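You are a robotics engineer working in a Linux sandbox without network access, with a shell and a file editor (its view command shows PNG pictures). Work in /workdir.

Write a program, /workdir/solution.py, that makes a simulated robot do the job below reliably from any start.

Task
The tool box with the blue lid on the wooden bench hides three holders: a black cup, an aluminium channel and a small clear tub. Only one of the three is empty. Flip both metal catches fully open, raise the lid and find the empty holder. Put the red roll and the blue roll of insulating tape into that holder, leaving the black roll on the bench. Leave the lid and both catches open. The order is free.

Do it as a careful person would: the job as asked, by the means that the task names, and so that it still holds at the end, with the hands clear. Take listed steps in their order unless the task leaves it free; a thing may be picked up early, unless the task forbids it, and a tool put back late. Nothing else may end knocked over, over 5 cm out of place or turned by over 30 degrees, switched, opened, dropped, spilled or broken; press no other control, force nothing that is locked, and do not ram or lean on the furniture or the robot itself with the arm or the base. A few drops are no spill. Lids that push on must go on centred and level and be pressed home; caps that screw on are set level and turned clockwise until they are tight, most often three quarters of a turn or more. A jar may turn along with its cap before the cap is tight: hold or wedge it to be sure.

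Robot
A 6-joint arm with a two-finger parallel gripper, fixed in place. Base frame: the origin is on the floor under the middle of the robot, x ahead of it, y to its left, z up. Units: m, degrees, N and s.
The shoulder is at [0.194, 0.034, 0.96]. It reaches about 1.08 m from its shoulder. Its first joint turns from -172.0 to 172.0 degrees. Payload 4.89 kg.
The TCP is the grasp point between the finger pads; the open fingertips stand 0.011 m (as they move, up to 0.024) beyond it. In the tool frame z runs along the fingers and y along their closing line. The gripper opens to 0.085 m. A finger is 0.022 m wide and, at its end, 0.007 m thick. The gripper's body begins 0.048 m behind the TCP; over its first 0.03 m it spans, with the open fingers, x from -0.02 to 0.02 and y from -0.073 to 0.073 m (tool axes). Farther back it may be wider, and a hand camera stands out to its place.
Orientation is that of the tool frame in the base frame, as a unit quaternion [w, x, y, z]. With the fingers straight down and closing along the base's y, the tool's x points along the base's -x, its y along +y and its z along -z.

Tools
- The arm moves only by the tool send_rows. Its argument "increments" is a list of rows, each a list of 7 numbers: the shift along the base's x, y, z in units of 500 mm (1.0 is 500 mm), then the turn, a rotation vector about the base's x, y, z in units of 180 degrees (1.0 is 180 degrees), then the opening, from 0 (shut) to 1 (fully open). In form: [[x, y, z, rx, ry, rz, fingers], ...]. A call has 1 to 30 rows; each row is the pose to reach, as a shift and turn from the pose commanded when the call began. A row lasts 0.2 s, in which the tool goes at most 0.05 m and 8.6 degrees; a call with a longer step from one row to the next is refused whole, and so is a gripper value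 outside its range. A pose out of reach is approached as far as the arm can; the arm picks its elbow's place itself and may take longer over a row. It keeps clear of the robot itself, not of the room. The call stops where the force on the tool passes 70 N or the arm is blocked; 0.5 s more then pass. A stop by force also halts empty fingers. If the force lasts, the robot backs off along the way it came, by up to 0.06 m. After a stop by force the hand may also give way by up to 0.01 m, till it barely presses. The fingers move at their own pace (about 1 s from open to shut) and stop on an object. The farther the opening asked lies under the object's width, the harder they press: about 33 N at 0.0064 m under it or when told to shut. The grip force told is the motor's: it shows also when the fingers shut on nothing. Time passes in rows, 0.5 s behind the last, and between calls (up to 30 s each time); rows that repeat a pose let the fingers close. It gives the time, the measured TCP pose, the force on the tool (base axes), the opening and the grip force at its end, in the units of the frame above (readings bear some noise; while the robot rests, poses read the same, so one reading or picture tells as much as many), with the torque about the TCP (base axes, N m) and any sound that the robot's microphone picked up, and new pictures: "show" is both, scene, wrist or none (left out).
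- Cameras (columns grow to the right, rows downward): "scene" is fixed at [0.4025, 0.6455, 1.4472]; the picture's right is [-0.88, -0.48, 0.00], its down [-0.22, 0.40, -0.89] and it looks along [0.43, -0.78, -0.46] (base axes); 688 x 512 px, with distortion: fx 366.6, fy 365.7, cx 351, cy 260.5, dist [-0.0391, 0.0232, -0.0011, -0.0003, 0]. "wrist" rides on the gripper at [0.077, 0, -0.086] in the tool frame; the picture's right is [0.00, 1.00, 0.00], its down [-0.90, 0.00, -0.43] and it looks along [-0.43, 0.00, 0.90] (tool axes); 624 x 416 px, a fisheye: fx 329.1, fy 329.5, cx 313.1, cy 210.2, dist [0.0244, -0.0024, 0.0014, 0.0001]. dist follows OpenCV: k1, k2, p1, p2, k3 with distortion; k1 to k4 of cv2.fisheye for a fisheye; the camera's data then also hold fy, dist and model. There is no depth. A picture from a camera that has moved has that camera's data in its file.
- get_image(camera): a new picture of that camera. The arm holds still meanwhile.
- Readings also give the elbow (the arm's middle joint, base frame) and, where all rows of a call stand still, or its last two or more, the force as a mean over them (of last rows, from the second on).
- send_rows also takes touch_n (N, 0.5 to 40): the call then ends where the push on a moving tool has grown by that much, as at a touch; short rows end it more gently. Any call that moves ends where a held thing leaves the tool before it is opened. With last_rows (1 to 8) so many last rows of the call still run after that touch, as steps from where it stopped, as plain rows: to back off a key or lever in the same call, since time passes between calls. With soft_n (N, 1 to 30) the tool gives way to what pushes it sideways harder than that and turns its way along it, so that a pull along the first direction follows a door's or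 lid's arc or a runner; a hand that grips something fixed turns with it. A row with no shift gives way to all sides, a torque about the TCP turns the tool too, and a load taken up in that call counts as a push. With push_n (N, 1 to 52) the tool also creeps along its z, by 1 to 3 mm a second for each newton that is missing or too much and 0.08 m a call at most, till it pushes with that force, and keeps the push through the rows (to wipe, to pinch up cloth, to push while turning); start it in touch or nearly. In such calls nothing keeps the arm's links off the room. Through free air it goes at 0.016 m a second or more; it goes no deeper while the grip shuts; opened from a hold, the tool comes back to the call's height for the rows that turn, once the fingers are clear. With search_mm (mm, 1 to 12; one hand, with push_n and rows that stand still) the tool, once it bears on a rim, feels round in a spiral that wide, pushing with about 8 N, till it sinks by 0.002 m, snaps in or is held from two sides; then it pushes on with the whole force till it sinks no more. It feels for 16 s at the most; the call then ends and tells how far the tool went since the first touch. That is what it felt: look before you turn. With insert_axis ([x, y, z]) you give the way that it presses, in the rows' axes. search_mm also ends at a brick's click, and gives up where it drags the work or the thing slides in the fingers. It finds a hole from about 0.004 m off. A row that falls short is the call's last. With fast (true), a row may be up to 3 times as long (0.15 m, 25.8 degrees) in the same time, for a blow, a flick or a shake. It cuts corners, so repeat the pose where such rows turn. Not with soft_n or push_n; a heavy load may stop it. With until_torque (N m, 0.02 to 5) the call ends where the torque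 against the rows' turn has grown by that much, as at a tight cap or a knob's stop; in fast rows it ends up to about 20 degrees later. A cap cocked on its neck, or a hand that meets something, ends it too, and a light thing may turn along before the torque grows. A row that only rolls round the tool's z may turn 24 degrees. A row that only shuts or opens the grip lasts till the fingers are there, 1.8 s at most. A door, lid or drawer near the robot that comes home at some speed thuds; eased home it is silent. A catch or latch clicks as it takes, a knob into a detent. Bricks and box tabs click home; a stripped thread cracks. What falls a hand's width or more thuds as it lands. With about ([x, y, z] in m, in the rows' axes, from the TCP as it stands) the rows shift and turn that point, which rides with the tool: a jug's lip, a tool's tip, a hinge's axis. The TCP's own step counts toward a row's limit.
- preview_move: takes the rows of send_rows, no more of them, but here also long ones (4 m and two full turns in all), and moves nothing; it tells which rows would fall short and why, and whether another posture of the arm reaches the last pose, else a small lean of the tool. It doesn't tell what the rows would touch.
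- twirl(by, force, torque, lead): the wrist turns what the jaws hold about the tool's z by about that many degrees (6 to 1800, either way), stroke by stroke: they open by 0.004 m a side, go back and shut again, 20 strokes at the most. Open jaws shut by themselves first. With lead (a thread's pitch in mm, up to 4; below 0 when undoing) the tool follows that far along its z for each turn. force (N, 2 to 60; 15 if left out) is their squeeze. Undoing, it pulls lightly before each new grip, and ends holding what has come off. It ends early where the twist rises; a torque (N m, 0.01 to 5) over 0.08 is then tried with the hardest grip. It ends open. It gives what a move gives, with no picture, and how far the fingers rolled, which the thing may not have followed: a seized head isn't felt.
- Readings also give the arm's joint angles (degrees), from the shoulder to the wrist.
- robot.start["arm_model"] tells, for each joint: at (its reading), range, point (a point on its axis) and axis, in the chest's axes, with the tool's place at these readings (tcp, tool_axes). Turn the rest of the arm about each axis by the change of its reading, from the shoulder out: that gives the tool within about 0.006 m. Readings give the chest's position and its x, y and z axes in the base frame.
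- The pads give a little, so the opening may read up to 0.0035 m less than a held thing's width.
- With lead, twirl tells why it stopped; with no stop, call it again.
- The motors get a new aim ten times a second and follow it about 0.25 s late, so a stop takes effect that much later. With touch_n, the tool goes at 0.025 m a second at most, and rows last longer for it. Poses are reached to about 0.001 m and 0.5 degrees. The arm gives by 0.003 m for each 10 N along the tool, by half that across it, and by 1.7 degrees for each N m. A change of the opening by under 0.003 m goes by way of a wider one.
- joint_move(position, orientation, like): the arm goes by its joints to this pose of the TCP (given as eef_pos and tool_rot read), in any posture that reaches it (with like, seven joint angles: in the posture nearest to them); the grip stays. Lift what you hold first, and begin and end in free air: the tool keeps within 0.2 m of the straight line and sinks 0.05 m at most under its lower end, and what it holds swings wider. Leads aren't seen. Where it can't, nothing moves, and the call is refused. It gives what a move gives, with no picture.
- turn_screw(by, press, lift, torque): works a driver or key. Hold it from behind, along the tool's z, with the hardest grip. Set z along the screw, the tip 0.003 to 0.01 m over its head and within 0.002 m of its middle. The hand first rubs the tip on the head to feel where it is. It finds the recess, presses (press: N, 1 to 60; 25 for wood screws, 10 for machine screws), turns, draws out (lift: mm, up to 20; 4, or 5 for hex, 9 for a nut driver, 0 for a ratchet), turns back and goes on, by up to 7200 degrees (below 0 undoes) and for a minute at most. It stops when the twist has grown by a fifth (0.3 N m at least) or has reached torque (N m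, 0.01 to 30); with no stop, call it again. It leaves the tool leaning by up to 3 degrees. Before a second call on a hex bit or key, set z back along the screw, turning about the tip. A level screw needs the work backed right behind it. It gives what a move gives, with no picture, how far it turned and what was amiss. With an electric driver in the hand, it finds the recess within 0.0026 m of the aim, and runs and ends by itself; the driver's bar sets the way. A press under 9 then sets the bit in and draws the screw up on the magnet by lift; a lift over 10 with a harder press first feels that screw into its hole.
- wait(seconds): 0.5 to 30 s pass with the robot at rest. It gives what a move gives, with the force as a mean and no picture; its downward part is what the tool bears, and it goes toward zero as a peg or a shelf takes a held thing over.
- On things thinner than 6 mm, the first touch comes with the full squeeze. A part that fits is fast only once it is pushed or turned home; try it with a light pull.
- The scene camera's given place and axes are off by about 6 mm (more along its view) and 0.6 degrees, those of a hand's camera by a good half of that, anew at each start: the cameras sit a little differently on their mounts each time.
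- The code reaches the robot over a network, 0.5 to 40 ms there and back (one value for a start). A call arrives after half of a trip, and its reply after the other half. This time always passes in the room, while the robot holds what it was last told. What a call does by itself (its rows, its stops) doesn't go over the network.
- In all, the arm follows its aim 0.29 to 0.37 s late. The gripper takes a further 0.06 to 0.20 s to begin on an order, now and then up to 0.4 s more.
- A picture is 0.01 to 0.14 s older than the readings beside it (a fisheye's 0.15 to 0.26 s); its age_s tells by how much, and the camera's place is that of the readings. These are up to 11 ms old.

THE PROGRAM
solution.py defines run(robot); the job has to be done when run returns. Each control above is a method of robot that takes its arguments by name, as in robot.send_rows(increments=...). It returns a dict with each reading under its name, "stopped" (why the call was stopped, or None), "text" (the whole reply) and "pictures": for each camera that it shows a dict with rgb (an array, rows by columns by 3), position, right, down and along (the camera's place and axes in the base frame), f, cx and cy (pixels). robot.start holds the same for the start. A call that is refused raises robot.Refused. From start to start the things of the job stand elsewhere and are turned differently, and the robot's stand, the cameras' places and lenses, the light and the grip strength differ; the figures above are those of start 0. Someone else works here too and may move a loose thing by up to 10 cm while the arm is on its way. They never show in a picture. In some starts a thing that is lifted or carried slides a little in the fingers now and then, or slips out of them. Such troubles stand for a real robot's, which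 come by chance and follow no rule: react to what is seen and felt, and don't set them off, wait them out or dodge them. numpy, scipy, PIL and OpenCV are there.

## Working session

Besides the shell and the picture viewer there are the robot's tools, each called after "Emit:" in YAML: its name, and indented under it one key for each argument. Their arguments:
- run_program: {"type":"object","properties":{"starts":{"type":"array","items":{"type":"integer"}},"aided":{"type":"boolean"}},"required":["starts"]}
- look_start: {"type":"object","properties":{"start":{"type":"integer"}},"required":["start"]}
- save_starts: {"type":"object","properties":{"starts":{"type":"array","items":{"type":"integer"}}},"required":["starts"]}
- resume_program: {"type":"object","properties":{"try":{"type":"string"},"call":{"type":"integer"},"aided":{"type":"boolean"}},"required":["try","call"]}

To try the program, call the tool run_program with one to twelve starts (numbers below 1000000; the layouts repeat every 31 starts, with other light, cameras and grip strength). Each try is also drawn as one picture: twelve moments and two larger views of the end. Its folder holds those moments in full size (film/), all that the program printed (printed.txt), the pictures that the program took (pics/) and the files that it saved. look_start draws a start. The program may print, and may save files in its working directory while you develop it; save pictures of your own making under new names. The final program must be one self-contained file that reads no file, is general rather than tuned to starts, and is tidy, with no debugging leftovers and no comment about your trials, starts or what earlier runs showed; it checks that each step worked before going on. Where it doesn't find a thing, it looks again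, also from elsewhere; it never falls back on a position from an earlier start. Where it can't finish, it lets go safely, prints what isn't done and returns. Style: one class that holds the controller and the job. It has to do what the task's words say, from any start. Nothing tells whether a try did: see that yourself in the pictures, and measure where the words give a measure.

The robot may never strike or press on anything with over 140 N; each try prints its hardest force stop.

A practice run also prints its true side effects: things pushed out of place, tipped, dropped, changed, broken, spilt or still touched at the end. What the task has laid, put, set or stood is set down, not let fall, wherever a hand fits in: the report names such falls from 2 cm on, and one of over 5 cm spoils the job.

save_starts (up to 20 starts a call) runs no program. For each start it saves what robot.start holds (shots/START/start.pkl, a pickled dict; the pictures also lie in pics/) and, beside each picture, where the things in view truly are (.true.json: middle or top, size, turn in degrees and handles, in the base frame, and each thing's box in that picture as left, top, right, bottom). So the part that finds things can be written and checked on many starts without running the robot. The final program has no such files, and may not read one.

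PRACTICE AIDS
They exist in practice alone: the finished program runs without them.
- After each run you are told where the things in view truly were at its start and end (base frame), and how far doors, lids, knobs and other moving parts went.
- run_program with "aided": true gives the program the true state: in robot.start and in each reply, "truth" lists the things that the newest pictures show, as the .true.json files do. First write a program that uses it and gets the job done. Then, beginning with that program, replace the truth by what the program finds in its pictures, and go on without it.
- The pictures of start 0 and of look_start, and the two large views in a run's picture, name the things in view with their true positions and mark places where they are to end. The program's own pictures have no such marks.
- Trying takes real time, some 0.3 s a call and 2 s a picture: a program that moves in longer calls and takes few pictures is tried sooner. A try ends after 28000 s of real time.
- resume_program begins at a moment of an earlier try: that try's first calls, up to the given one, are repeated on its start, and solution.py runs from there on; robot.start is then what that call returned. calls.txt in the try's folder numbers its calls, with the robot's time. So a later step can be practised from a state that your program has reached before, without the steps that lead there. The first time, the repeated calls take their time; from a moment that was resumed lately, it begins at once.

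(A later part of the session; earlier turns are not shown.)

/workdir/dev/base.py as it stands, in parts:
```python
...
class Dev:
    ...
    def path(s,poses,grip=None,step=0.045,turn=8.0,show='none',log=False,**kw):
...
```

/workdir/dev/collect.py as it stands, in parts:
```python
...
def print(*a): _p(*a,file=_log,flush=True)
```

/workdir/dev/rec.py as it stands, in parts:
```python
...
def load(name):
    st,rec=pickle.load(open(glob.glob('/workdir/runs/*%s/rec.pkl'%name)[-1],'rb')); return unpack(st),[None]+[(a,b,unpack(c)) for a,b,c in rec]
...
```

View /workdir/v/m.png

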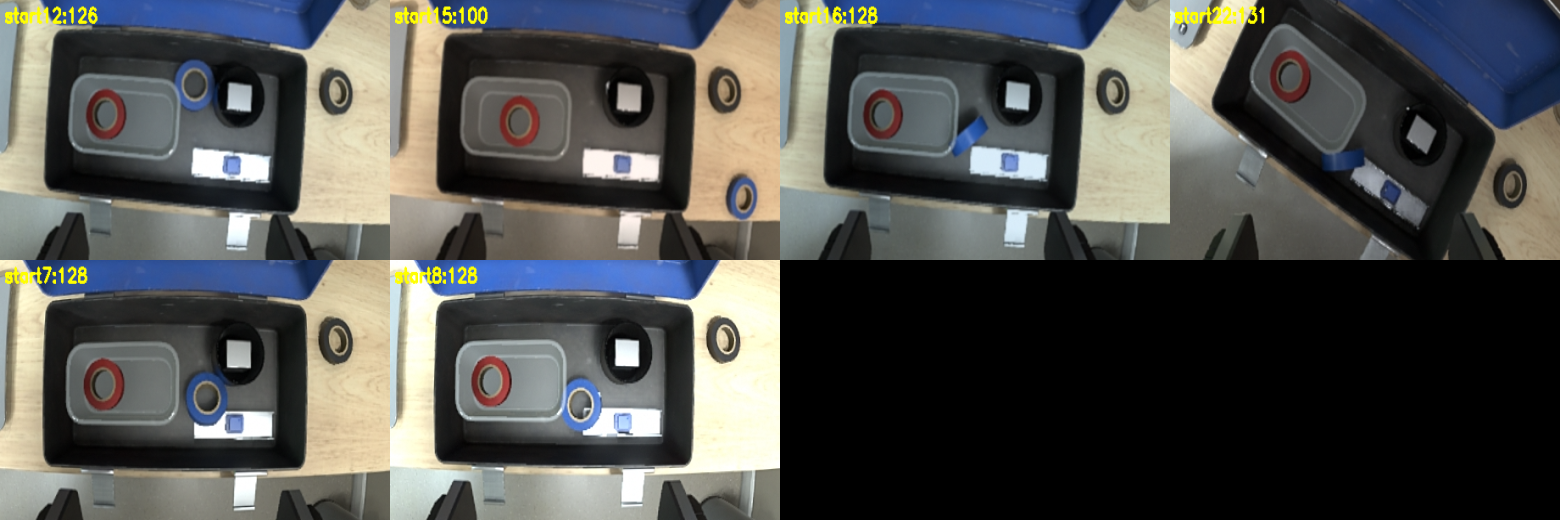

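```bash
cd /workdir && sed -n '/DROP at/,$p' runs/017_start16/log.txt | grep -A5 '> pick' | grep -v image| cut -c1-175 | head -14; echo; sed -n '/DROP at/,$p' runs/017_start22/log.txt | sed -n '/> pick/,$p' | grep -v -E 'image|h0\.3|, 0\.3[0-9]*\] F|= plan' | cut -c1-175 | head -75
```

```text
> pick ['blue', {'gap': 0.018, 'axis': [0.0, -1.0, -0.0], 'pos': [0.6014, 0.538, 0.925], 'room': -0.0013}]
    149 t286 14 rows  [-0.0993, -0.2053, 0.2413] F [-0.1, 0.3, 0.4] gap 0.0852 q 39.3 96.5 
    150 t289 14 rows  [-0.0911, -0.0382, 0.1733] F [0.2, 0.7, -0.6] gap 0.0852 q 39.9 38.1 
    151 t291 3 rows  [-0.0912, -0.0383, 0.1733] F [0.1, -0.5, -0.5] gap 0.0324 q 39.9 38.1 
    152 t294 13 rows T6 [-0.0968, -0.0335, 0.1219] F [0.2, -1.0, 0.2] gap 0.0324 q 49.3 38.3 
    153 t297 12 rows T6 [-0.1025, -0.0278, 0.0876] F [-0.2, 0.1, 0.4] gap 0.0329 q 55.0 38.6 ["stopped in row 12: the force on the tool changed by as much as was asked; the co
--
> pick ['blue', {'gap': 0.018, 'axis': [0.0, 1.0, -0.0], 'pos': [0.6025, 0.5382, 0.9239], 'room': -0.001}]
    179 t337 18 rows  [-0.1024, -0.2736, 0.269] F [0.3, 0.9, 0.6] gap 0.0854 q 34.1 56.2 
    180 t341 18 rows  [-0.0919, -0.146, 0.2157] F [0.2, -0.6, -0.2] gap 0.0854 q 36.8 -53.0 
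    181 t345 17 rows  [-0.0864, -0.039, 0.1719] F [-0.3, -0.1, -0.4] gap 0.0854 q 34.5 -143.3 
    182 t347 3 rows  [-0.0864, -0.0387, 0.172] F [0.1, -0.2, 0.9] gap 0.0321 q 34.5 -143.4 
    183 t350 13 rows T6 [-0.0953, -0.033, 0.1219] F [0.6, -1.2, -0.2] gap 0.0321 q 45.9 -143.1 
--

> pick ['blue', {'gap': 0.018, 'axis': [0.0, 1.0, -0.0], 'pos': [0.6345, 0.3049, 0.9194], 'room': -0.0054}]
    152 t298 16 rows  [-0.0942, -0.2271, 0.2249] F [-0.4, 1.0, -0.5] gap 0.0849 q 78.9 99.4 
    153 t302 15 rows  [-0.0893, -0.0748, 0.1477] F [0.3, -0.2, -0.5] gap 0.0849 q 71.4 45.6 
    154 t304 3 rows  [-0.0893, -0.0749, 0.1477] F [-1.1, 0.7, -0.2] gap 0.0318 q 71.4 45.6 
    155 t307 13 rows T6 [-0.1069, -0.0486, 0.107] F [0.0, 0.2, 0.1] gap 0.0318 q 77.9 47.8 
    156 t310 12 rows T6 [-0.1267, -0.0245, 0.0701] F [-0.6, 0.2, 0.3] gap 0.0318 q 83.6 50.2 
    157 t312 3 rows  [-0.1267, -0.0245, 0.0701] F [0.5, 0.1, 0.6] gap 0.0192 q 83.6 50.2 
    158 t318 23 rows  [-0.1635, -0.29, 0.0891] F [0.4, -0.2, -0.2] gap 0.0192 q 140.1 69.3 
> set_down [[0.5964, 0.0403, 0.9025]]
    159 t320 13 rows T3 [-0.1622, -0.2884, 0.0565] F [-0.5, 0.2, 0.6] gap 0.0192 q 141.1 69.6 ["stopped in row 10: the force on the tool changed by as much as was asked; the c
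    160 t322 3 rows  [-0.1621, -0.2884, 0.0565] F [1.1, 0.4, 0.3] gap 0.0253 q 141.1 69.6 
    161 t324 6 rows  [-0.1915, -0.2995, 0.0851] F [-0.1, -0.2, -0.2] gap 0.0253 q 144.6 65.8 
    162 t325 5 rows  [-0.2374, -0.317, 0.1324] F [1.0, -1.3, -0.1] gap 0.0253 q 147.6 57.9 
> find_roll ['blue']
    163 t328 3 rows  [-0.2373, -0.3169, 0.1324] F [-0.6, -0.2, 0.1] gap 0.085 q 147.6 57.9 
  = flat_roll [[0.6177, 0.0427, 0.8595], [0.0, 0.0, 1.0]] 
  = map_clutter None 3047
> pick ['blue', {'gap': 0.017, 'axis': [0.0872, 0.0, -0.9962], 'end': -1, 'spin_after': -2.6706, 'room_after': 0.0024, 'pos': [0.6274, 0.0625, 0.8789], 'room': 0.0195}]
    174 t346 17 rows  [-0.1633, -0.3071, 0.2502] F [-0.5, -0.1, 0.2] gap 0.085 q 101.9 51.0 
    175 t350 17 rows  [-0.1509, -0.2822, 0.1848] F [0.1, 0.4, 0.2] gap 0.085 q 104.1 -62.3 
    176 t354 16 rows  [-0.1398, -0.2624, 0.1286] F [-0.3, -0.1, 0.5] gap 0.085 q 104.7 -156.4 
    177 t356 3 rows  [-0.1398, -0.2625, 0.1287] F [0.4, 0.3, -0.1] gap 0.0338 q 104.7 -156.4 
    179 t357 4 rows  [-0.1374, -0.265, 0.067] F [-0.2, 0.2, 0.1] gap 0.0339 q 109.2 -156.6 
    180 t360 10 rows T3 [-0.1323, -0.2674, 0.0302] F [-0.2, -0.6, 0.5] gap 0.034 q 110.8 -156.8 
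    181 t362 3 rows  [-0.1323, -0.2674, 0.0302] F [-0.1, 0.1, -0.3] gap 0.0172 q 110.8 -156.8 
    182 t366 14 rows  [-0.0968, 0.0594, 0.1456] F [-0.4, 0.0, 0.1] gap 0.0172 q 75.4 -152.9 
  = fit_outline [[0.666, 0.411, -0.0911], 0.8872] 
    184 t367 3 rows  [-0.098, 0.0614, 0.1071] F [-0.2, 0.1, 0.3] gap 0.0172 q 78.8 -152.7 
> set_down [[0.6622, 0.3899, 0.8869]]
    185 t369 21 rows T3 [-0.0976, 0.0611, 0.0939] F [-0.1, 1.0, 0.1] gap 0.0172 q 79.8 -152.7 ["stopped in row 6: the force on the tool changed by as much as was asked; the co
! set_down RuntimeError('the roll did not come to rest where it should')
! stow RuntimeError('the roll did not come to rest where it should')
> recover []
    186 t373 14 rows  [-0.1303, -0.2682, 0.0632] F [0.3, 0.1, -1.0] gap 0.0172 q 108.3 -157.0 
    187 t376 16 rows T3 [-0.1323, -0.2674, 0.0303] F [0.0, -1.5, 0.3] gap 0.0172 q 110.6 -157.0 ["stopped in row 11: the force on the tool changed by as much as was asked; the
    188 t377 3 rows  [-0.1323, -0.2674, 0.0303] F [0.0, -0.5, -0.3] gap 0.0234 q 110.6 -157.0 
    189 t379 7 rows  [-0.1349, -0.2654, 0.0698] F [0.3, 0.0, 0.0] gap 0.0234 q 108.5 -156.8 
    190 t381 4 rows  [-0.1403, -0.2611, 0.1389] F [0.4, -0.9, 0.4] gap 0.0234 q 103.7 -156.4 
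    191 t383 3 rows  [-0.1403, -0.2612, 0.1389] F [0.5, 0.3, -0.6] gap 0.0852 q 103.7 -156.4 
    192 t387 18 rows  [-0.1414, -0.1785, 0.2109] F [0.0, -0.3, -0.4] gap 0.0852 q 98.8 -43.0 
    193 t391 18 rows  [-0.1427, -0.0919, 0.282] F [-0.2, -0.6, -0.2] gap 0.0852 q 91.9 70.5 
  = shows_open True 
  = fit_outline [[0.6684, 0.3292, 0.002], 0.7667] 
  = fit_outline [[0.6664, 0.4134, -0.1072], 0.8926] 
  = fit_outline [[0.6664, 0.4134, -0.1066], 0.8925] 
  = fit_outline [[0.6576, 0.4126, 0.1036], 0.4256] 
> stow ['blue']
> make_handy ['blue']
> find_roll ['blue']
  = flat_roll [[0.6177, 0.0416, 0.8595], [0.0, 0.0, 1.0]] 
  = map_clutter None 3469
> pick ['blue', {'gap': 0.017, 'axis': [0.0872, 0.0, -0.9962], 'end': -1, 'spin_after': -2.6239, 'room_after': -0.0012, 'pos': [0.6274, 0.0614, 0.8789], 'room': 0.0203}]
    206 t416 17 rows  [-0.166, -0.3125, 0.2491] F [-0.6, -0.2, 1.2] gap 0.0852 q 102.3 51.3 
    207 t420 17 rows  [-0.1509, -0.2862, 0.1839] F [-0.5, 0.8, -0.2] gap 0.0852 q 104.0 -62.9 
    208 t423 16 rows  [-0.1411, -0.2622, 0.1275] F [0.0, 0.4, -0.4] gap 0.0852 q 105.2 -156.2 
    209 t425 3 rows  [-0.1407, -0.2624, 0.1275] F [-0.2, 0.2, 0.4] gap 0.0341 q 105.2 -156.2 
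    211 t427 4 rows  [-0.1362, -0.2664, 0.0685] F [0.3, -0.6, -0.2] gap 0.0341 q 109.3 -156.6 
    212 t429 10 rows T3 [-0.1329, -0.2686, 0.0292] F [0.2, 0.2, -0.2] gap 0.0341 q 111.2 -156.8 
    213 t431 3 rows  [-0.1328, -0.2686, 0.0293] F [0.4, 0.1, 0.5] gap 0.0174 q 111.2 -156.8 
    214 t436 14 rows  [-0.0937, 0.07, 0.1468] F [0.3, 0.0, -0.1] gap 0.0174 q 73.5 -150.6 
  = fit_outline [[0.6665, 0.4132, -0.1019], 0.9361] 
    216 t437 3 rows  [-0.0962, 0.0688, 0.106] F [0.1, -0.6, 0.2] gap 0.0174 q 77.7 -150.6 
> set_down [[0.6634, 0.3986, 0.8869]]
    217 t442 21 rows T3 [-0.0977, 0.0695, 0.0373] F [0.2, 0.2, 1.4] gap 0.017 q 82.5 -150.5 ["stopped in row 20: the force on the tool changed by as much as was asked; the com
    218 t443 3 rows  [-0.0977, 0.0695, 0.0372] F [-0.4, -1.3, -0.2] gap 0.0239 q 82.6 -150.5 
    219 t445 7 rows  [-0.1011, 0.0701, 0.0779] F [0.2, -0.5, -0.6] gap 0.0239 q 80.5 -150.3 
    220 t446 4 rows  [-0.1085, 0.0706, 0.1464] F [-0.3, 1.0, 0.1] gap 0.0239 q 76.1 -150.1 
    221 t448 3 rows  [-0.1085, 0.0706, 0.1464] F [0.5, 1.2, -0.1] gap 0.085 q 76.1 -150.1 
    222 t453 17 rows  [-0.1204, 0.0378, 0.2162] F [0.7, 0.0, 0.2] gap 0.085 q 81.1 -38.2 
    223 t457 17 rows  [-0.133, 0.0045, 0.2842] F [-0.3, -0.6, 0.0] gap 0.085 q 84.3 73.0 
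  = shows_open True 
  = fit_outline [[0.6684, 0.3294, 0.0032], 0.7626] 
  = fit_outline [[0.6667, 0.4158, -0.1093], 0.9006] 
  = fit_outline [[0.6667, 0.4158, -0.1087], 0.9005] 
  = fit_outline [[0.6581, 0.4152, 0.1047], 0.43] 
```

```bash
cd /workdir && ls runs/017_start22; cat runs/017_start22/printed.txt | tail -5; sed -n '/> stow/,/DROP at/p' runs/017_start22/log.txt | grep -v -E 'image|, 0\.3[0-9]*\] F|= plan|fit_out' | cut -c1-150 | head -40; grep -A3 'DROP at' runs/017_start22/log.txt | cut -c1-250; python - <<'E'
import sys; sys.path.insert(0,'/workdir/dev'); from rec import *
st,rec=load('017_start22')
last=None
for n in range(1,len(rec)):
    r=rec[n][2]
    for l in r['text'].split('\n'):
        if 'sound' in l or 'thud' in l or 'heard' in l: print(n,l[:100])
    if n>85 and r.get('truth'):
        t=r['truth']; t=t if isinstance(t,list) else t.get('things',t)
        cur=[x['centre'] for x in t if 'tape' in x['name']]
        if cur!=last and n in (96,98,104,131,164,183,195,225): print(n,cur)
        last=cur
E
```

```text
calls.txt
film
film.png
log.txt
pics
printed.txt
rec.pkl
solution.py
Trying to put the blue roll into the tub: the roll slipped out of the fingers.
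Trying to put the blue roll into the tub: the roll did not come to rest where it should.
Both rolls lie in the tub; the lid and both catches are open.
> stow ['red']
> make_handy ['red']
> pick ['red', {'gap': 0.017, 'axis': [0.0872, 0.0, -0.9962], 'end': 1, 'spin_after': 0.4074, 'room_after': 0.0024, 'pos': [0.8777, -0.1398, 0.8789], 
    89 t180 17 rows  [0.0188, -0.2713, 0.2559] F [0.1, -0.3, 0.3] gap 0.0854 q 63.3 85.3 
    90 t184 17 rows  [0.1228, -0.4749, 0.1278] F [0.7, -0.1, -0.2] gap 0.0854 q 29.8 25.3 
    91 t186 3 rows  [0.123, -0.475, 0.1281] F [0.2, -0.4, 0.1] gap 0.0344 q 29.6 25.1 
    93 t187 4 rows  [0.1213, -0.4717, 0.0686] F [0.0, 0.4, -0.3] gap 0.0344 q 39.3 25.3 
    94 t190 11 rows T3 [0.116, -0.4692, 0.0302] F [0.3, -0.9, -0.5] gap 0.0344 q 45.2 25.3 
    95 t192 3 rows  [0.116, -0.4693, 0.0302] F [-0.6, 0.3, -0.1] gap 0.017 q 45.2 25.4 
    96 t196 14 rows  [-0.1096, -0.2722, 0.106] F [-0.9, -0.4, -0.7] gap 0.017 q 94.3 -7.3 
    97 t199 14 rows  [-0.0919, 0.0925, 0.1461] F [0.7, 0.8, -0.9] gap 0.017 q 60.5 23.6 
    99 t201 3 rows  [-0.0884, 0.089, 0.1069] F [-0.5, -0.5, 0.3] gap 0.017 q 64.3 23.3 
> set_down [[0.6699, 0.4202, 0.8869]]
    100 t205 21 rows T3 [-0.0897, 0.0929, 0.0383] F [0.2, -0.2, 1.1] gap 0.017 q 69.5 23.6 ["stopped in row 20: the force on the tool changed by as mu
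    101 t207 3 rows  [-0.0897, 0.0929, 0.0383] F [0.0, -0.2, -0.3] gap 0.0237 q 69.5 23.6 
    102 t208 6 rows  [-0.0862, 0.0923, 0.0775] F [0.2, -0.8, -0.4] gap 0.0233 q 66.0 23.5 
    103 t210 4 rows  [-0.0799, 0.0936, 0.1463] F [-0.2, 0.2, 0.4] gap 0.0233 q 57.6 23.4 
    104 t212 3 rows  [-0.0799, 0.0936, 0.1463] F [-0.2, 0.5, 0.1] gap 0.0848 q 57.6 23.4 
    105 t216 15 rows  [-0.1154, 0.0279, 0.2551] F [0.1, -0.6, -1.0] gap 0.0848 q 76.5 101.8 
  = shows_open True 
  = flat_roll None 
  = flat_roll [[0.6666, 0.4446, 0.8675], [0.0, 0.0, 1.0]] 
  = check_stowed True 
> stow ['blue']
> make_handy ['blue']
> pick ['blue', {'gap': 0.017, 'axis': [0.0872, 0.0, -0.9962], 'end': -1, 'spin_after': 0.3698, 'room_after': 0.0023, 'pos': [0.8293, 0.0613, 0.8789],
    118 t238 16 rows  [0.0633, -0.2698, 0.1276] F [0.3, 0.5, 0.0] gap 0.0848 q 67.2 158.5 
    119 t240 3 rows  [0.0633, -0.2698, 0.1276] F [0.2, 0.6, -0.6] gap 0.0341 q 67.2 158.5 
    121 t241 4 rows  [0.0659, -0.2705, 0.0698] F [-0.1, 0.4, -0.2] gap 0.0341 q 71.3 158.5 
    122 t244 11 rows T3 [0.0676, -0.2689, 0.0276] F [-0.4, 0.1, 0.0] gap 0.0341 q 73.4 158.6 
    123 t246 3 rows  [0.0677, -0.2689, 0.0277] F [-0.2, 0.2, -0.7] gap 0.0169 q 73.5 158.6 
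DROP at 11
> stow ['blue']
> make_handy ['blue']
> find_roll ['blue']
  = flat_roll None 
  = flat_roll None 
  = fit_roll [0.9002, [0.6219, 0.3223, 0.8917], [0.7935, 0.6081, 0.0232]] 
  = fit_roll [0.466, [0.6265, 0.2196, 0.8509], [-0.9931, -0.1173, 0.0056]] 
  = tumbled_roll [[0.6219, 0.3223, 0.8917], [0.7935, 0.6081, 0.0232]] 
DROP at 11
    125 t256 14 rows  [-0.1103, 0.0482, 0.3525] F [-0.1, -0.4, 0.1] gap 0.0335 q 34.5 21.0 ['heard: thud']
    126 t258 3 rows  [-0.1101, 0.0482, 0.3523] F [0.3, -0.3, -0.1] gap 0.0 q 34.5 21.0 
! stow RuntimeError('the roll slipped out of the fingers')
96 [[0.826, 0.083, 0.859], [0.648, 0.08, 0.935], [0.74, 0.05, 0.859]]
98 [[0.826, 0.083, 0.859], [0.666, 0.444, 0.976]]
125 heard: thud
```

```bash
cd /workdir && wc -l src.py && sed -n 1,330p src.py
```

```text
890 src.py
"""Open the tool box and put the red and the blue roll of tape into its empty holder."""

import contextlib
import itertools

import cv2
import numpy as np
from scipy import ndimage
from scipy.optimize import least_squares
from scipy.spatial.transform import Rotation

UP = np.array([0.0, 0.0, 1.0])


class ToolBoxJob:
    """The controller and the job.

    Lengths are in m and angles in radians. The box's frame has its origin on the bench under
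    the middle of the hinge; u runs from the catches to the hinge, v to the left and h up.
    A step that fails raises RuntimeError and is begun again with a fresh look.
    """

    ATTEMPTS = 6
    COLOURS = ("red", "blue")

    # The arm and the hand.
    TOOL_LENGTH, WRIST_LENGTH, SIDE_OFFSET, REACH = 0.242, 0.1, 0.134, 0.805
    SPIN_LIMIT = np.radians(171)
    FULL_GAP, FINGERTIP = 0.085, 0.024
    CAMERA, CAMERA_TILT = np.array([0.077, 0.0, -0.086]), np.radians(25.5)

    # The things. An outline is a half depth, a half length, a corner radius and a height.
    USUAL_BENCH = 0.85
    LID, MIDDLE = (0.086, 0.177, 0.015, 0.14), -0.0912
    BODY, LIP = (0.089, 0.179, 0.015, 0.094), (-0.18, 0.001)
    CATCH_V, CATCH_PIVOT, TAB_U = 0.101, (-0.182, 0.073), -0.199
    TAB_SHUT, TAB_OPEN = 0.1209, 0.0666
    TUB, TUB_FLOOR, TUB_SEAT = (0.045, 0.081, 0.02, 0.064), 0.008, 0.037
    ROLL_RADIUS, CORE_RADIUS, ROLL_HEIGHT = 0.031, 0.0208, 0.019

    # A roll is held by its wall, with one finger in its hole, across its outside, or, when it
    # stands on its edge, across its faces.
    WALL_GRIP = dict(gap=0.017, opening=0.034, tip=0.024, offsets=(-0.022, 0.022), tilts=(5, 12))
    OUTER_GRIP = dict(gap=0.061, opening=0.08, tip=0.019, offsets=(0.0,), tilts=(5, 15, 25, 32, 39, 46))
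    FACE_GRIP = dict(gap=0.018, opening=0.032)

    def __init__(self, robot):
        self.robot = robot
        self.read(robot.start)
        self.shoulder = np.add(robot.start["chest position"], robot.start["arm_model"]["point"][0])
        self.opening = self.FULL_GAP
        self.mount = np.zeros(6)
        self.bench = self.seen_bench = self.USUAL_BENCH
        self.bench_felt = self.lid_open = False
        self.box = self.tub = self.held = None
        self.roll_side = -1
        self.rolls, self.last_seen, self.placed = {}, {}, {}
        self.clutter = np.empty((0, 3))

    # ---------------------------------------------------------------- geometry

    @staticmethod
    def unit(vector):
        return vector / np.linalg.norm(vector, axis=-1, keepdims=True)

    @staticmethod
    def heading(yaw):
        return np.array([np.cos(yaw), np.sin(yaw), 0.0])

    def circle(self, radius):
        return radius * np.array([self.heading(yaw) for yaw in np.radians(np.arange(0, 360, 15))])

    def point(self, frame, u, v, h):
        """Base coordinates of points given in a frame (x, y, yaw) that lies on the bench."""
        flat = frame[0] + 1j * frame[1] + (np.asarray(u) + 1j * np.asarray(v)) * np.exp(1j * frame[2])
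        return np.stack(np.broadcast_arrays(flat.real, flat.imag, self.bench + np.asarray(h)), -1)

    def local(self, frame, points):
        """The u, v and h of base points in a frame (x, y, yaw)."""
        flat = (points[..., 0] - frame[0] + 1j * (points[..., 1] - frame[1])) * np.exp(-1j * frame[2])
        return flat.real, flat.imag, points[..., 2] - self.bench

    def over_box(self, points, margin):
        u, v, _ = self.local(self.box, points)
        return (abs(u - self.MIDDLE) < self.BODY[0] + margin) & (abs(v) < self.BODY[1] + margin)

    def over_tub(self, points, margin):
        u, v, _ = self.local(self.tub, points)
        return (abs(u) < self.TUB[0] + margin) & (abs(v) < self.TUB[1] + margin)

    def orientation(self, yaw, tilt):
        """Fingers down, the camera's side of the hand facing yaw and raised by tilt."""
        x = self.heading(yaw) * np.cos(tilt) + UP * np.sin(tilt)
        z = self.heading(yaw) * np.sin(tilt) - UP * np.cos(tilt)
        return np.column_stack([x, np.cross(z, x), z])

    def roll_axes(self, axis):
        """A frame whose z is a roll's axis."""
        return Rotation.align_vectors([axis], [UP])[0].as_matrix()

    def bearing(self, pos):
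        return np.arctan2(*(pos - self.shoulder)[1::-1])

    def arm(self, pos, z):
        """How far the arm is stretched, and the tool's x with the last joint at zero."""
        wrist = pos - self.TOOL_LENGTH * z - self.shoulder
        turn = np.arctan2(wrist[1], wrist[0]) - np.arcsin(min(1, self.SIDE_OFFSET / np.hypot(*wrist[:2])))
        side = self.heading(turn + np.pi / 2)
        ahead = self.unit(np.cross(z, side))
        return np.linalg.norm(wrist - self.WRIST_LENGTH * ahead - self.SIDE_OFFSET * side), -ahead

    def spin(self, pos, rot):
        """The angle of the last joint at a pose."""
        zero = self.arm(pos, rot[:, 2])[1]
        return np.arctan2(rot[:, 0] @ np.cross(rot[:, 2], zero), rot[:, 0] @ zero)

    def spun(self, pos, z, spin):
        """The orientation with the fingers along z and the last joint at spin."""
        zero = self.arm(pos, z)[1]
        x = zero * np.cos(spin) + np.cross(z, zero) * np.sin(spin)
        return np.column_stack([x, np.cross(z, x), z])

    def reaches(self, pos, rot):
        return self.arm(pos, rot[:, 2])[0] < self.REACH

    def within_reach(self, pos, rot):
        inward = -self.heading(self.bearing(pos))
        return next((p for p in pos + np.arange(0, 0.6, 0.01)[:, None] * inward if self.reaches(p, rot)), pos)

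    # ---------------------------------------------------------------- motion

    def read(self, reply):
        self.pos = np.array(reply["eef_pos"])
        self.rot = Rotation.from_quat(np.roll(reply["tool_rot"], -1)).as_matrix()
        self.gap = reply["finger_gap"]

    def interpolate(self, route, step):
        """Short steps along a route of poses; the last joint never crosses its end stop."""
        poses = []
        for (p, a), (q, b) in zip(route, route[1:]):
            first, last = self.spin(p, a), self.spin(q, b)
            length = np.linalg.norm(q - p)
            turn = np.arccos(np.clip(a[:, 2] @ b[:, 2], -1, 1)) + abs(last - first) + 2 * length
            count = int(max(length / step, turn / np.radians(7.5))) + 1
            for t in np.arange(1, count + 1) / count:
                pos = p + t * (q - p)
                z = self.unit(a[:, 2] + t * (b[:, 2] - a[:, 2]))
                poses.append((pos, self.spun(pos, z, first + t * (last - first))))
        return poses

    def send(self, poses, **options):
        """Run one row for each pose; tell whether the call was stopped."""
        rows = [[*((pos - self.pos) / 0.5), *(Rotation.from_matrix(rot @ self.rot.T).as_rotvec() / np.pi),
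                 self.opening / self.FULL_GAP] for pos, rot in poses]
        reply = self.robot.send_rows(increments=np.array(rows).tolist(), **options)
        self.read(reply)
        if self.held and self.gap < self.held["gap"] - 0.008:
            self.last_seen[self.held["colour"]], self.held = self.pos, None
            raise RuntimeError("the roll slipped out of the fingers")
        return bool(reply["stopped"])

    def follow(self, route, step=0.045, **options):
        poses = self.interpolate([(self.pos, self.rot), *route], step)
        poses += poses[-1:] * (0 if options else 2)
        calls = np.array_split(np.arange(len(poses)), -(-len(poses) // 24))
        return any(self.send([poses[i] for i in call], **options) for call in calls)

    def move(self, *points, step=0.045):
        """Go through points without turning the hand."""
        if self.follow([(p, self.rot) for p in points], step):
            raise RuntimeError("the hand was stopped on its way")

    def feel(self, *points, force=3, step=0.004):
        """Go slowly through points; tell whether the hand stopped at a touch."""
        return self.follow([(p, self.rot) for p in points], step, touch_n=force)

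    def trace(self, shifts):
        """Go through small shifts (u, h) from where the hand is, one row for each."""
        if self.send([(self.pos + u * self.heading(self.box[2]) + h * UP, self.rot) for u, h in shifts]):
            raise RuntimeError("the hand was stopped on its way")

    def set_fingers(self, opening):
        if opening != self.opening:
            self.opening = opening
            self.send([(self.pos, self.rot)] * 3)

    def route(self, start, goal, cloud):
        """The lowest route between two poses that keeps clear of a cloud of points."""
        enough = min(0.02, *(self.clearance(*end, cloud, self.gap, self.held) for end in (start, goal))) - 0.002
        options = []
        for level in min(start[0][2], goal[0][2]) + np.array([0, 0.03, 0.06, 0.085, 0.11, 0.15, 0.2, 0.26, 0.33]):
            route = [(self.within_reach(np.r_[pos[:2], level], rot), rot) for pos, rot in (start, goal) if pos[2] < level]
            route.append(goal)
            room = min(self.clearance(*pose, cloud, self.gap, self.held) for pose in self.interpolate([start, *route], 0.02))
            if room >= enough:
                return route
            options.append((room, route))
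        return max(options, key=lambda option: option[0])[1]

    def travel(self, *goals):
        """Go through poses, keeping clear of all that is known."""
        cloud, route = self.obstacles(self.lid_open), [(self.pos, self.rot)]
        for goal in goals:
            route += self.route(route[-1], goal, cloud)
        if self.follow(route[1:]):
            raise RuntimeError("the hand was stopped on its way")

    # ---------------------------------------------------------------- free space

    def obstacles(self, lid_open, without=None):
        """Points that fill the tool box, the clutter and the rolls that lie on the bench."""
        tops = [self.clutter]
        if self.box is not None:
            for shape in [self.BODY] if lid_open else [self.BODY, self.LID]:
                u, v = self.outline(shape)[0].T
                tops.append(self.point(self.box, self.MIDDLE + u, v, shape[3]))
            if lid_open:
                u, v = np.meshgrid(np.linspace(0, 0.12, 13), np.linspace(-0.177, 0.177, 31))
                tops.append(self.point(self.box, u, v, np.minimum(self.BODY[3] + 3.7 * u, 0.275)))
            else:
                u, v = np.meshgrid(np.linspace(-0.07, 0.07, 11), np.linspace(-0.16, 0.16, 25))
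                handle = (abs(u) < 0.015) & (abs(v) < 0.085)
                tops.append(self.point(self.box, self.MIDDLE + u, v, np.where(handle, 0.185, 0.152)))
        if self.tub is not None:
            tops.append(self.point(self.tub, *self.outline(self.TUB)[0].T, self.TUB[3]))
        for colour, (centre, axis) in self.rolls.items():
            if colour != without:
                tops.append(centre + (self.circle(self.ROLL_RADIUS) + self.ROLL_HEIGHT / 2 * UP) @ self.roll_axes(axis).T)
        tops = np.concatenate([top.reshape(-1, 3) for top in tops])
        cloud = (tops[:, None] - np.arange(0, 0.28, 0.02)[:, None] * UP).reshape(-1, 3)
        return cloud[cloud[:, 2] > self.bench]

    def clearance(self, pos, rot, cloud, gap, held=None):
        """The least distance from the hand, and a roll that it holds, to a cloud of points."""
        # The middle (x, y, z) and the half sizes of each block, and the radius of its edges along z.
        blocks = [(0, 0, 0.006, 0.011, 0.008 + gap / 2, 0.018, 0),
                  (0, 0, -0.02, 0.018, 0.043 + 0.36 * gap, 0.012, 0.004),
                  (0, 0, -0.055, 0.019, 0.062 + 0.13 * gap, 0.025, 0.004),
                  (0.0215, 0, -0.096, 0.0785, 0.016, 0.024, 0.004),
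                  (0, 0, -0.136, 0.039, 0.039, 0.064, 0.039),
                  (0, 0, -0.25, 0.055, 0.055, 0.08, 0.055)]
        if held:
            size = self.ROLL_RADIUS * np.sqrt(1 - held["axis"] ** 2) + self.ROLL_HEIGHT / 2 * abs(held["axis"])
            blocks.append((*held["centre"], *size, min(size[:2])))
        middles, sizes, radii = np.split(np.array(blocks), [3, 6], axis=1)
        near = (cloud[np.linalg.norm(cloud - pos, axis=1) < 0.25] - pos) @ rot
        beyond = abs(near[:, None] - middles) - sizes
        flat = beyond[..., :2] + radii
        across = np.linalg.norm(np.maximum(flat, 0), axis=2) + np.minimum(flat.max(2), 0) - radii[:, 0]
        beyond = np.stack([across, beyond[..., 2]], axis=2)
        return (np.linalg.norm(np.maximum(beyond, 0), axis=2) + np.minimum(beyond.max(2), 0)).min(initial=0.1)

    # ---------------------------------------------------------------- cameras

    def photo(self):
        """A wrist picture, with a mask of the part that the fingers leave free."""
        view = dict(self.robot.get_image(camera="wrist")["pictures"]["wrist"])
        tips = np.array([[0.014, side * (self.gap / 2 - 0.004), 0.016] for side in (-1, 1)])
        (left, row), (right, _) = self.project(view, self.pos + tips @ self.rot.T).astype(int)
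        view["free"] = np.zeros(view["rgb"].shape[:2], np.float32)
        view["free"][4:row - 8, 4:-4] = 1
        view["free"][4:int(0.85 * len(view["rgb"])), left + 8:right - 8] = 1
        if self.held:
            roll = np.r_[self.circle(0.036) + 0.012 * UP, self.circle(0.036) - 0.012 * UP] + self.held["centre"]
            patch = cv2.convexHull(self.project(view, self.pos + roll @ self.rot.T).astype(np.int32))
            cv2.fillConvexPoly(view["free"], patch, 0)
        return view

    def look(self, eye, lean, spin):
        """Take a picture from eye, or from as near to it as the arm reaches."""
        z = self.orientation(self.bearing(eye), lean)[:, 2]
        pos = eye - self.spun(eye, z, spin) @ self.CAMERA
        pos = self.within_reach(pos, self.spun(pos, z, spin))
        self.travel((pos, self.spun(pos, z, spin)))
        return self.photo()

    def look_at(self, target, shift=(0, 0)):
        """Picture a place from above. The hand stays over the front of the bench."""
        self.set_fingers(self.FULL_GAP)
        u, v, _ = self.local(self.box, target)
        eye = self.point(self.box, min(u - 0.06, -0.04) + shift[0], v + shift[1], 0.42)
        lean = np.arctan2((target - eye) @ self.heading(self.bearing(eye)), 0.42) + self.CAMERA_TILT - np.radians(8)
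        return self.look(eye, lean, np.radians(165))

    def look_around(self, target):
        return [self.look_at(target, 0.09 * self.heading(yaw)) for yaw in np.radians([36, 108, 180, 252, 324])]

    def camera(self, view, mount=None):
        """The camera's place and axes, corrected for the way it sits on its mount."""
        mount = self.mount if mount is None else mount
        axes = np.array([view["right"], view["down"], view["along"]])
        place = view["position"] + mount[:3] @ axes + (self.bench - self.seen_bench) * UP
        return place, Rotation.from_rotvec(mount[3:]).as_matrix().T @ axes

    def project(self, view, points):
        """Pixels of base points in a fisheye picture."""
        place, axes = self.camera(view)
        seen = (points - place) @ axes.T
        radius = np.hypot(seen[..., 0], seen[..., 1]) + 1e-9
        angle = np.arctan2(radius, seen[..., 2])
        scale = angle * np.polyval([*view["dist"][::-1], 1], angle ** 2) / radius
        return (seen[..., :2] * scale[..., None] * (view["f"], view["fy"]) + (view["cx"], view["cy"])).astype(np.float32)

    def rays(self, view, pixels):
        """Unit rays through pixels, in the camera's own axes."""
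        lens = np.array([[view["f"], 0, view["cx"]], [0, view["fy"], view["cy"]], [0, 0, 1]])
        model = cv2.fisheye if view["model"] == "fisheye" else cv2
        flat = model.undistortPoints(np.array(pixels, float).reshape(-1, 1, 2), lens, np.array(view["dist"], float))
        return self.unit(np.column_stack([flat[:, 0], np.ones(len(flat))]))

    def on_level(self, view, pixels, height):
        """Where the rays through pixels meet the plane at a height over the bench."""
        place, axes = self.camera(view)
        rays = self.rays(view, pixels) @ axes
        return place + rays * ((self.bench + height - place[2]) / np.minimum(rays[:, 2:], -1e-3))

    def calibrate(self, views):
        """Find the camera's mount and the bench's height from features that the views share."""
        sift, features, pairs = cv2.SIFT_create(1200, contrastThreshold=0.015), [], []
        for view in views:
            keys, codes = sift.detectAndCompute(cv2.cvtColor(view["rgb"], cv2.COLOR_RGB2GRAY),
                                                view["free"].astype(np.uint8))
            if len(keys) > 10:
                features.append((view, self.rays(view, np.array([key.pt for key in keys]) - 0.25), codes))
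        for (one, rays1, codes1), (two, rays2, codes2) in itertools.combinations(features, 2):
            matches = [(a.queryIdx, a.trainIdx) for a, b in cv2.BFMatcher().knnMatch(codes1, codes2, k=2)
                       if a.distance < 0.7 * b.distance]
            if matches:
                first, second = np.transpose(matches)
                pairs.append((one, rays1[first], two, rays2[second]))
```

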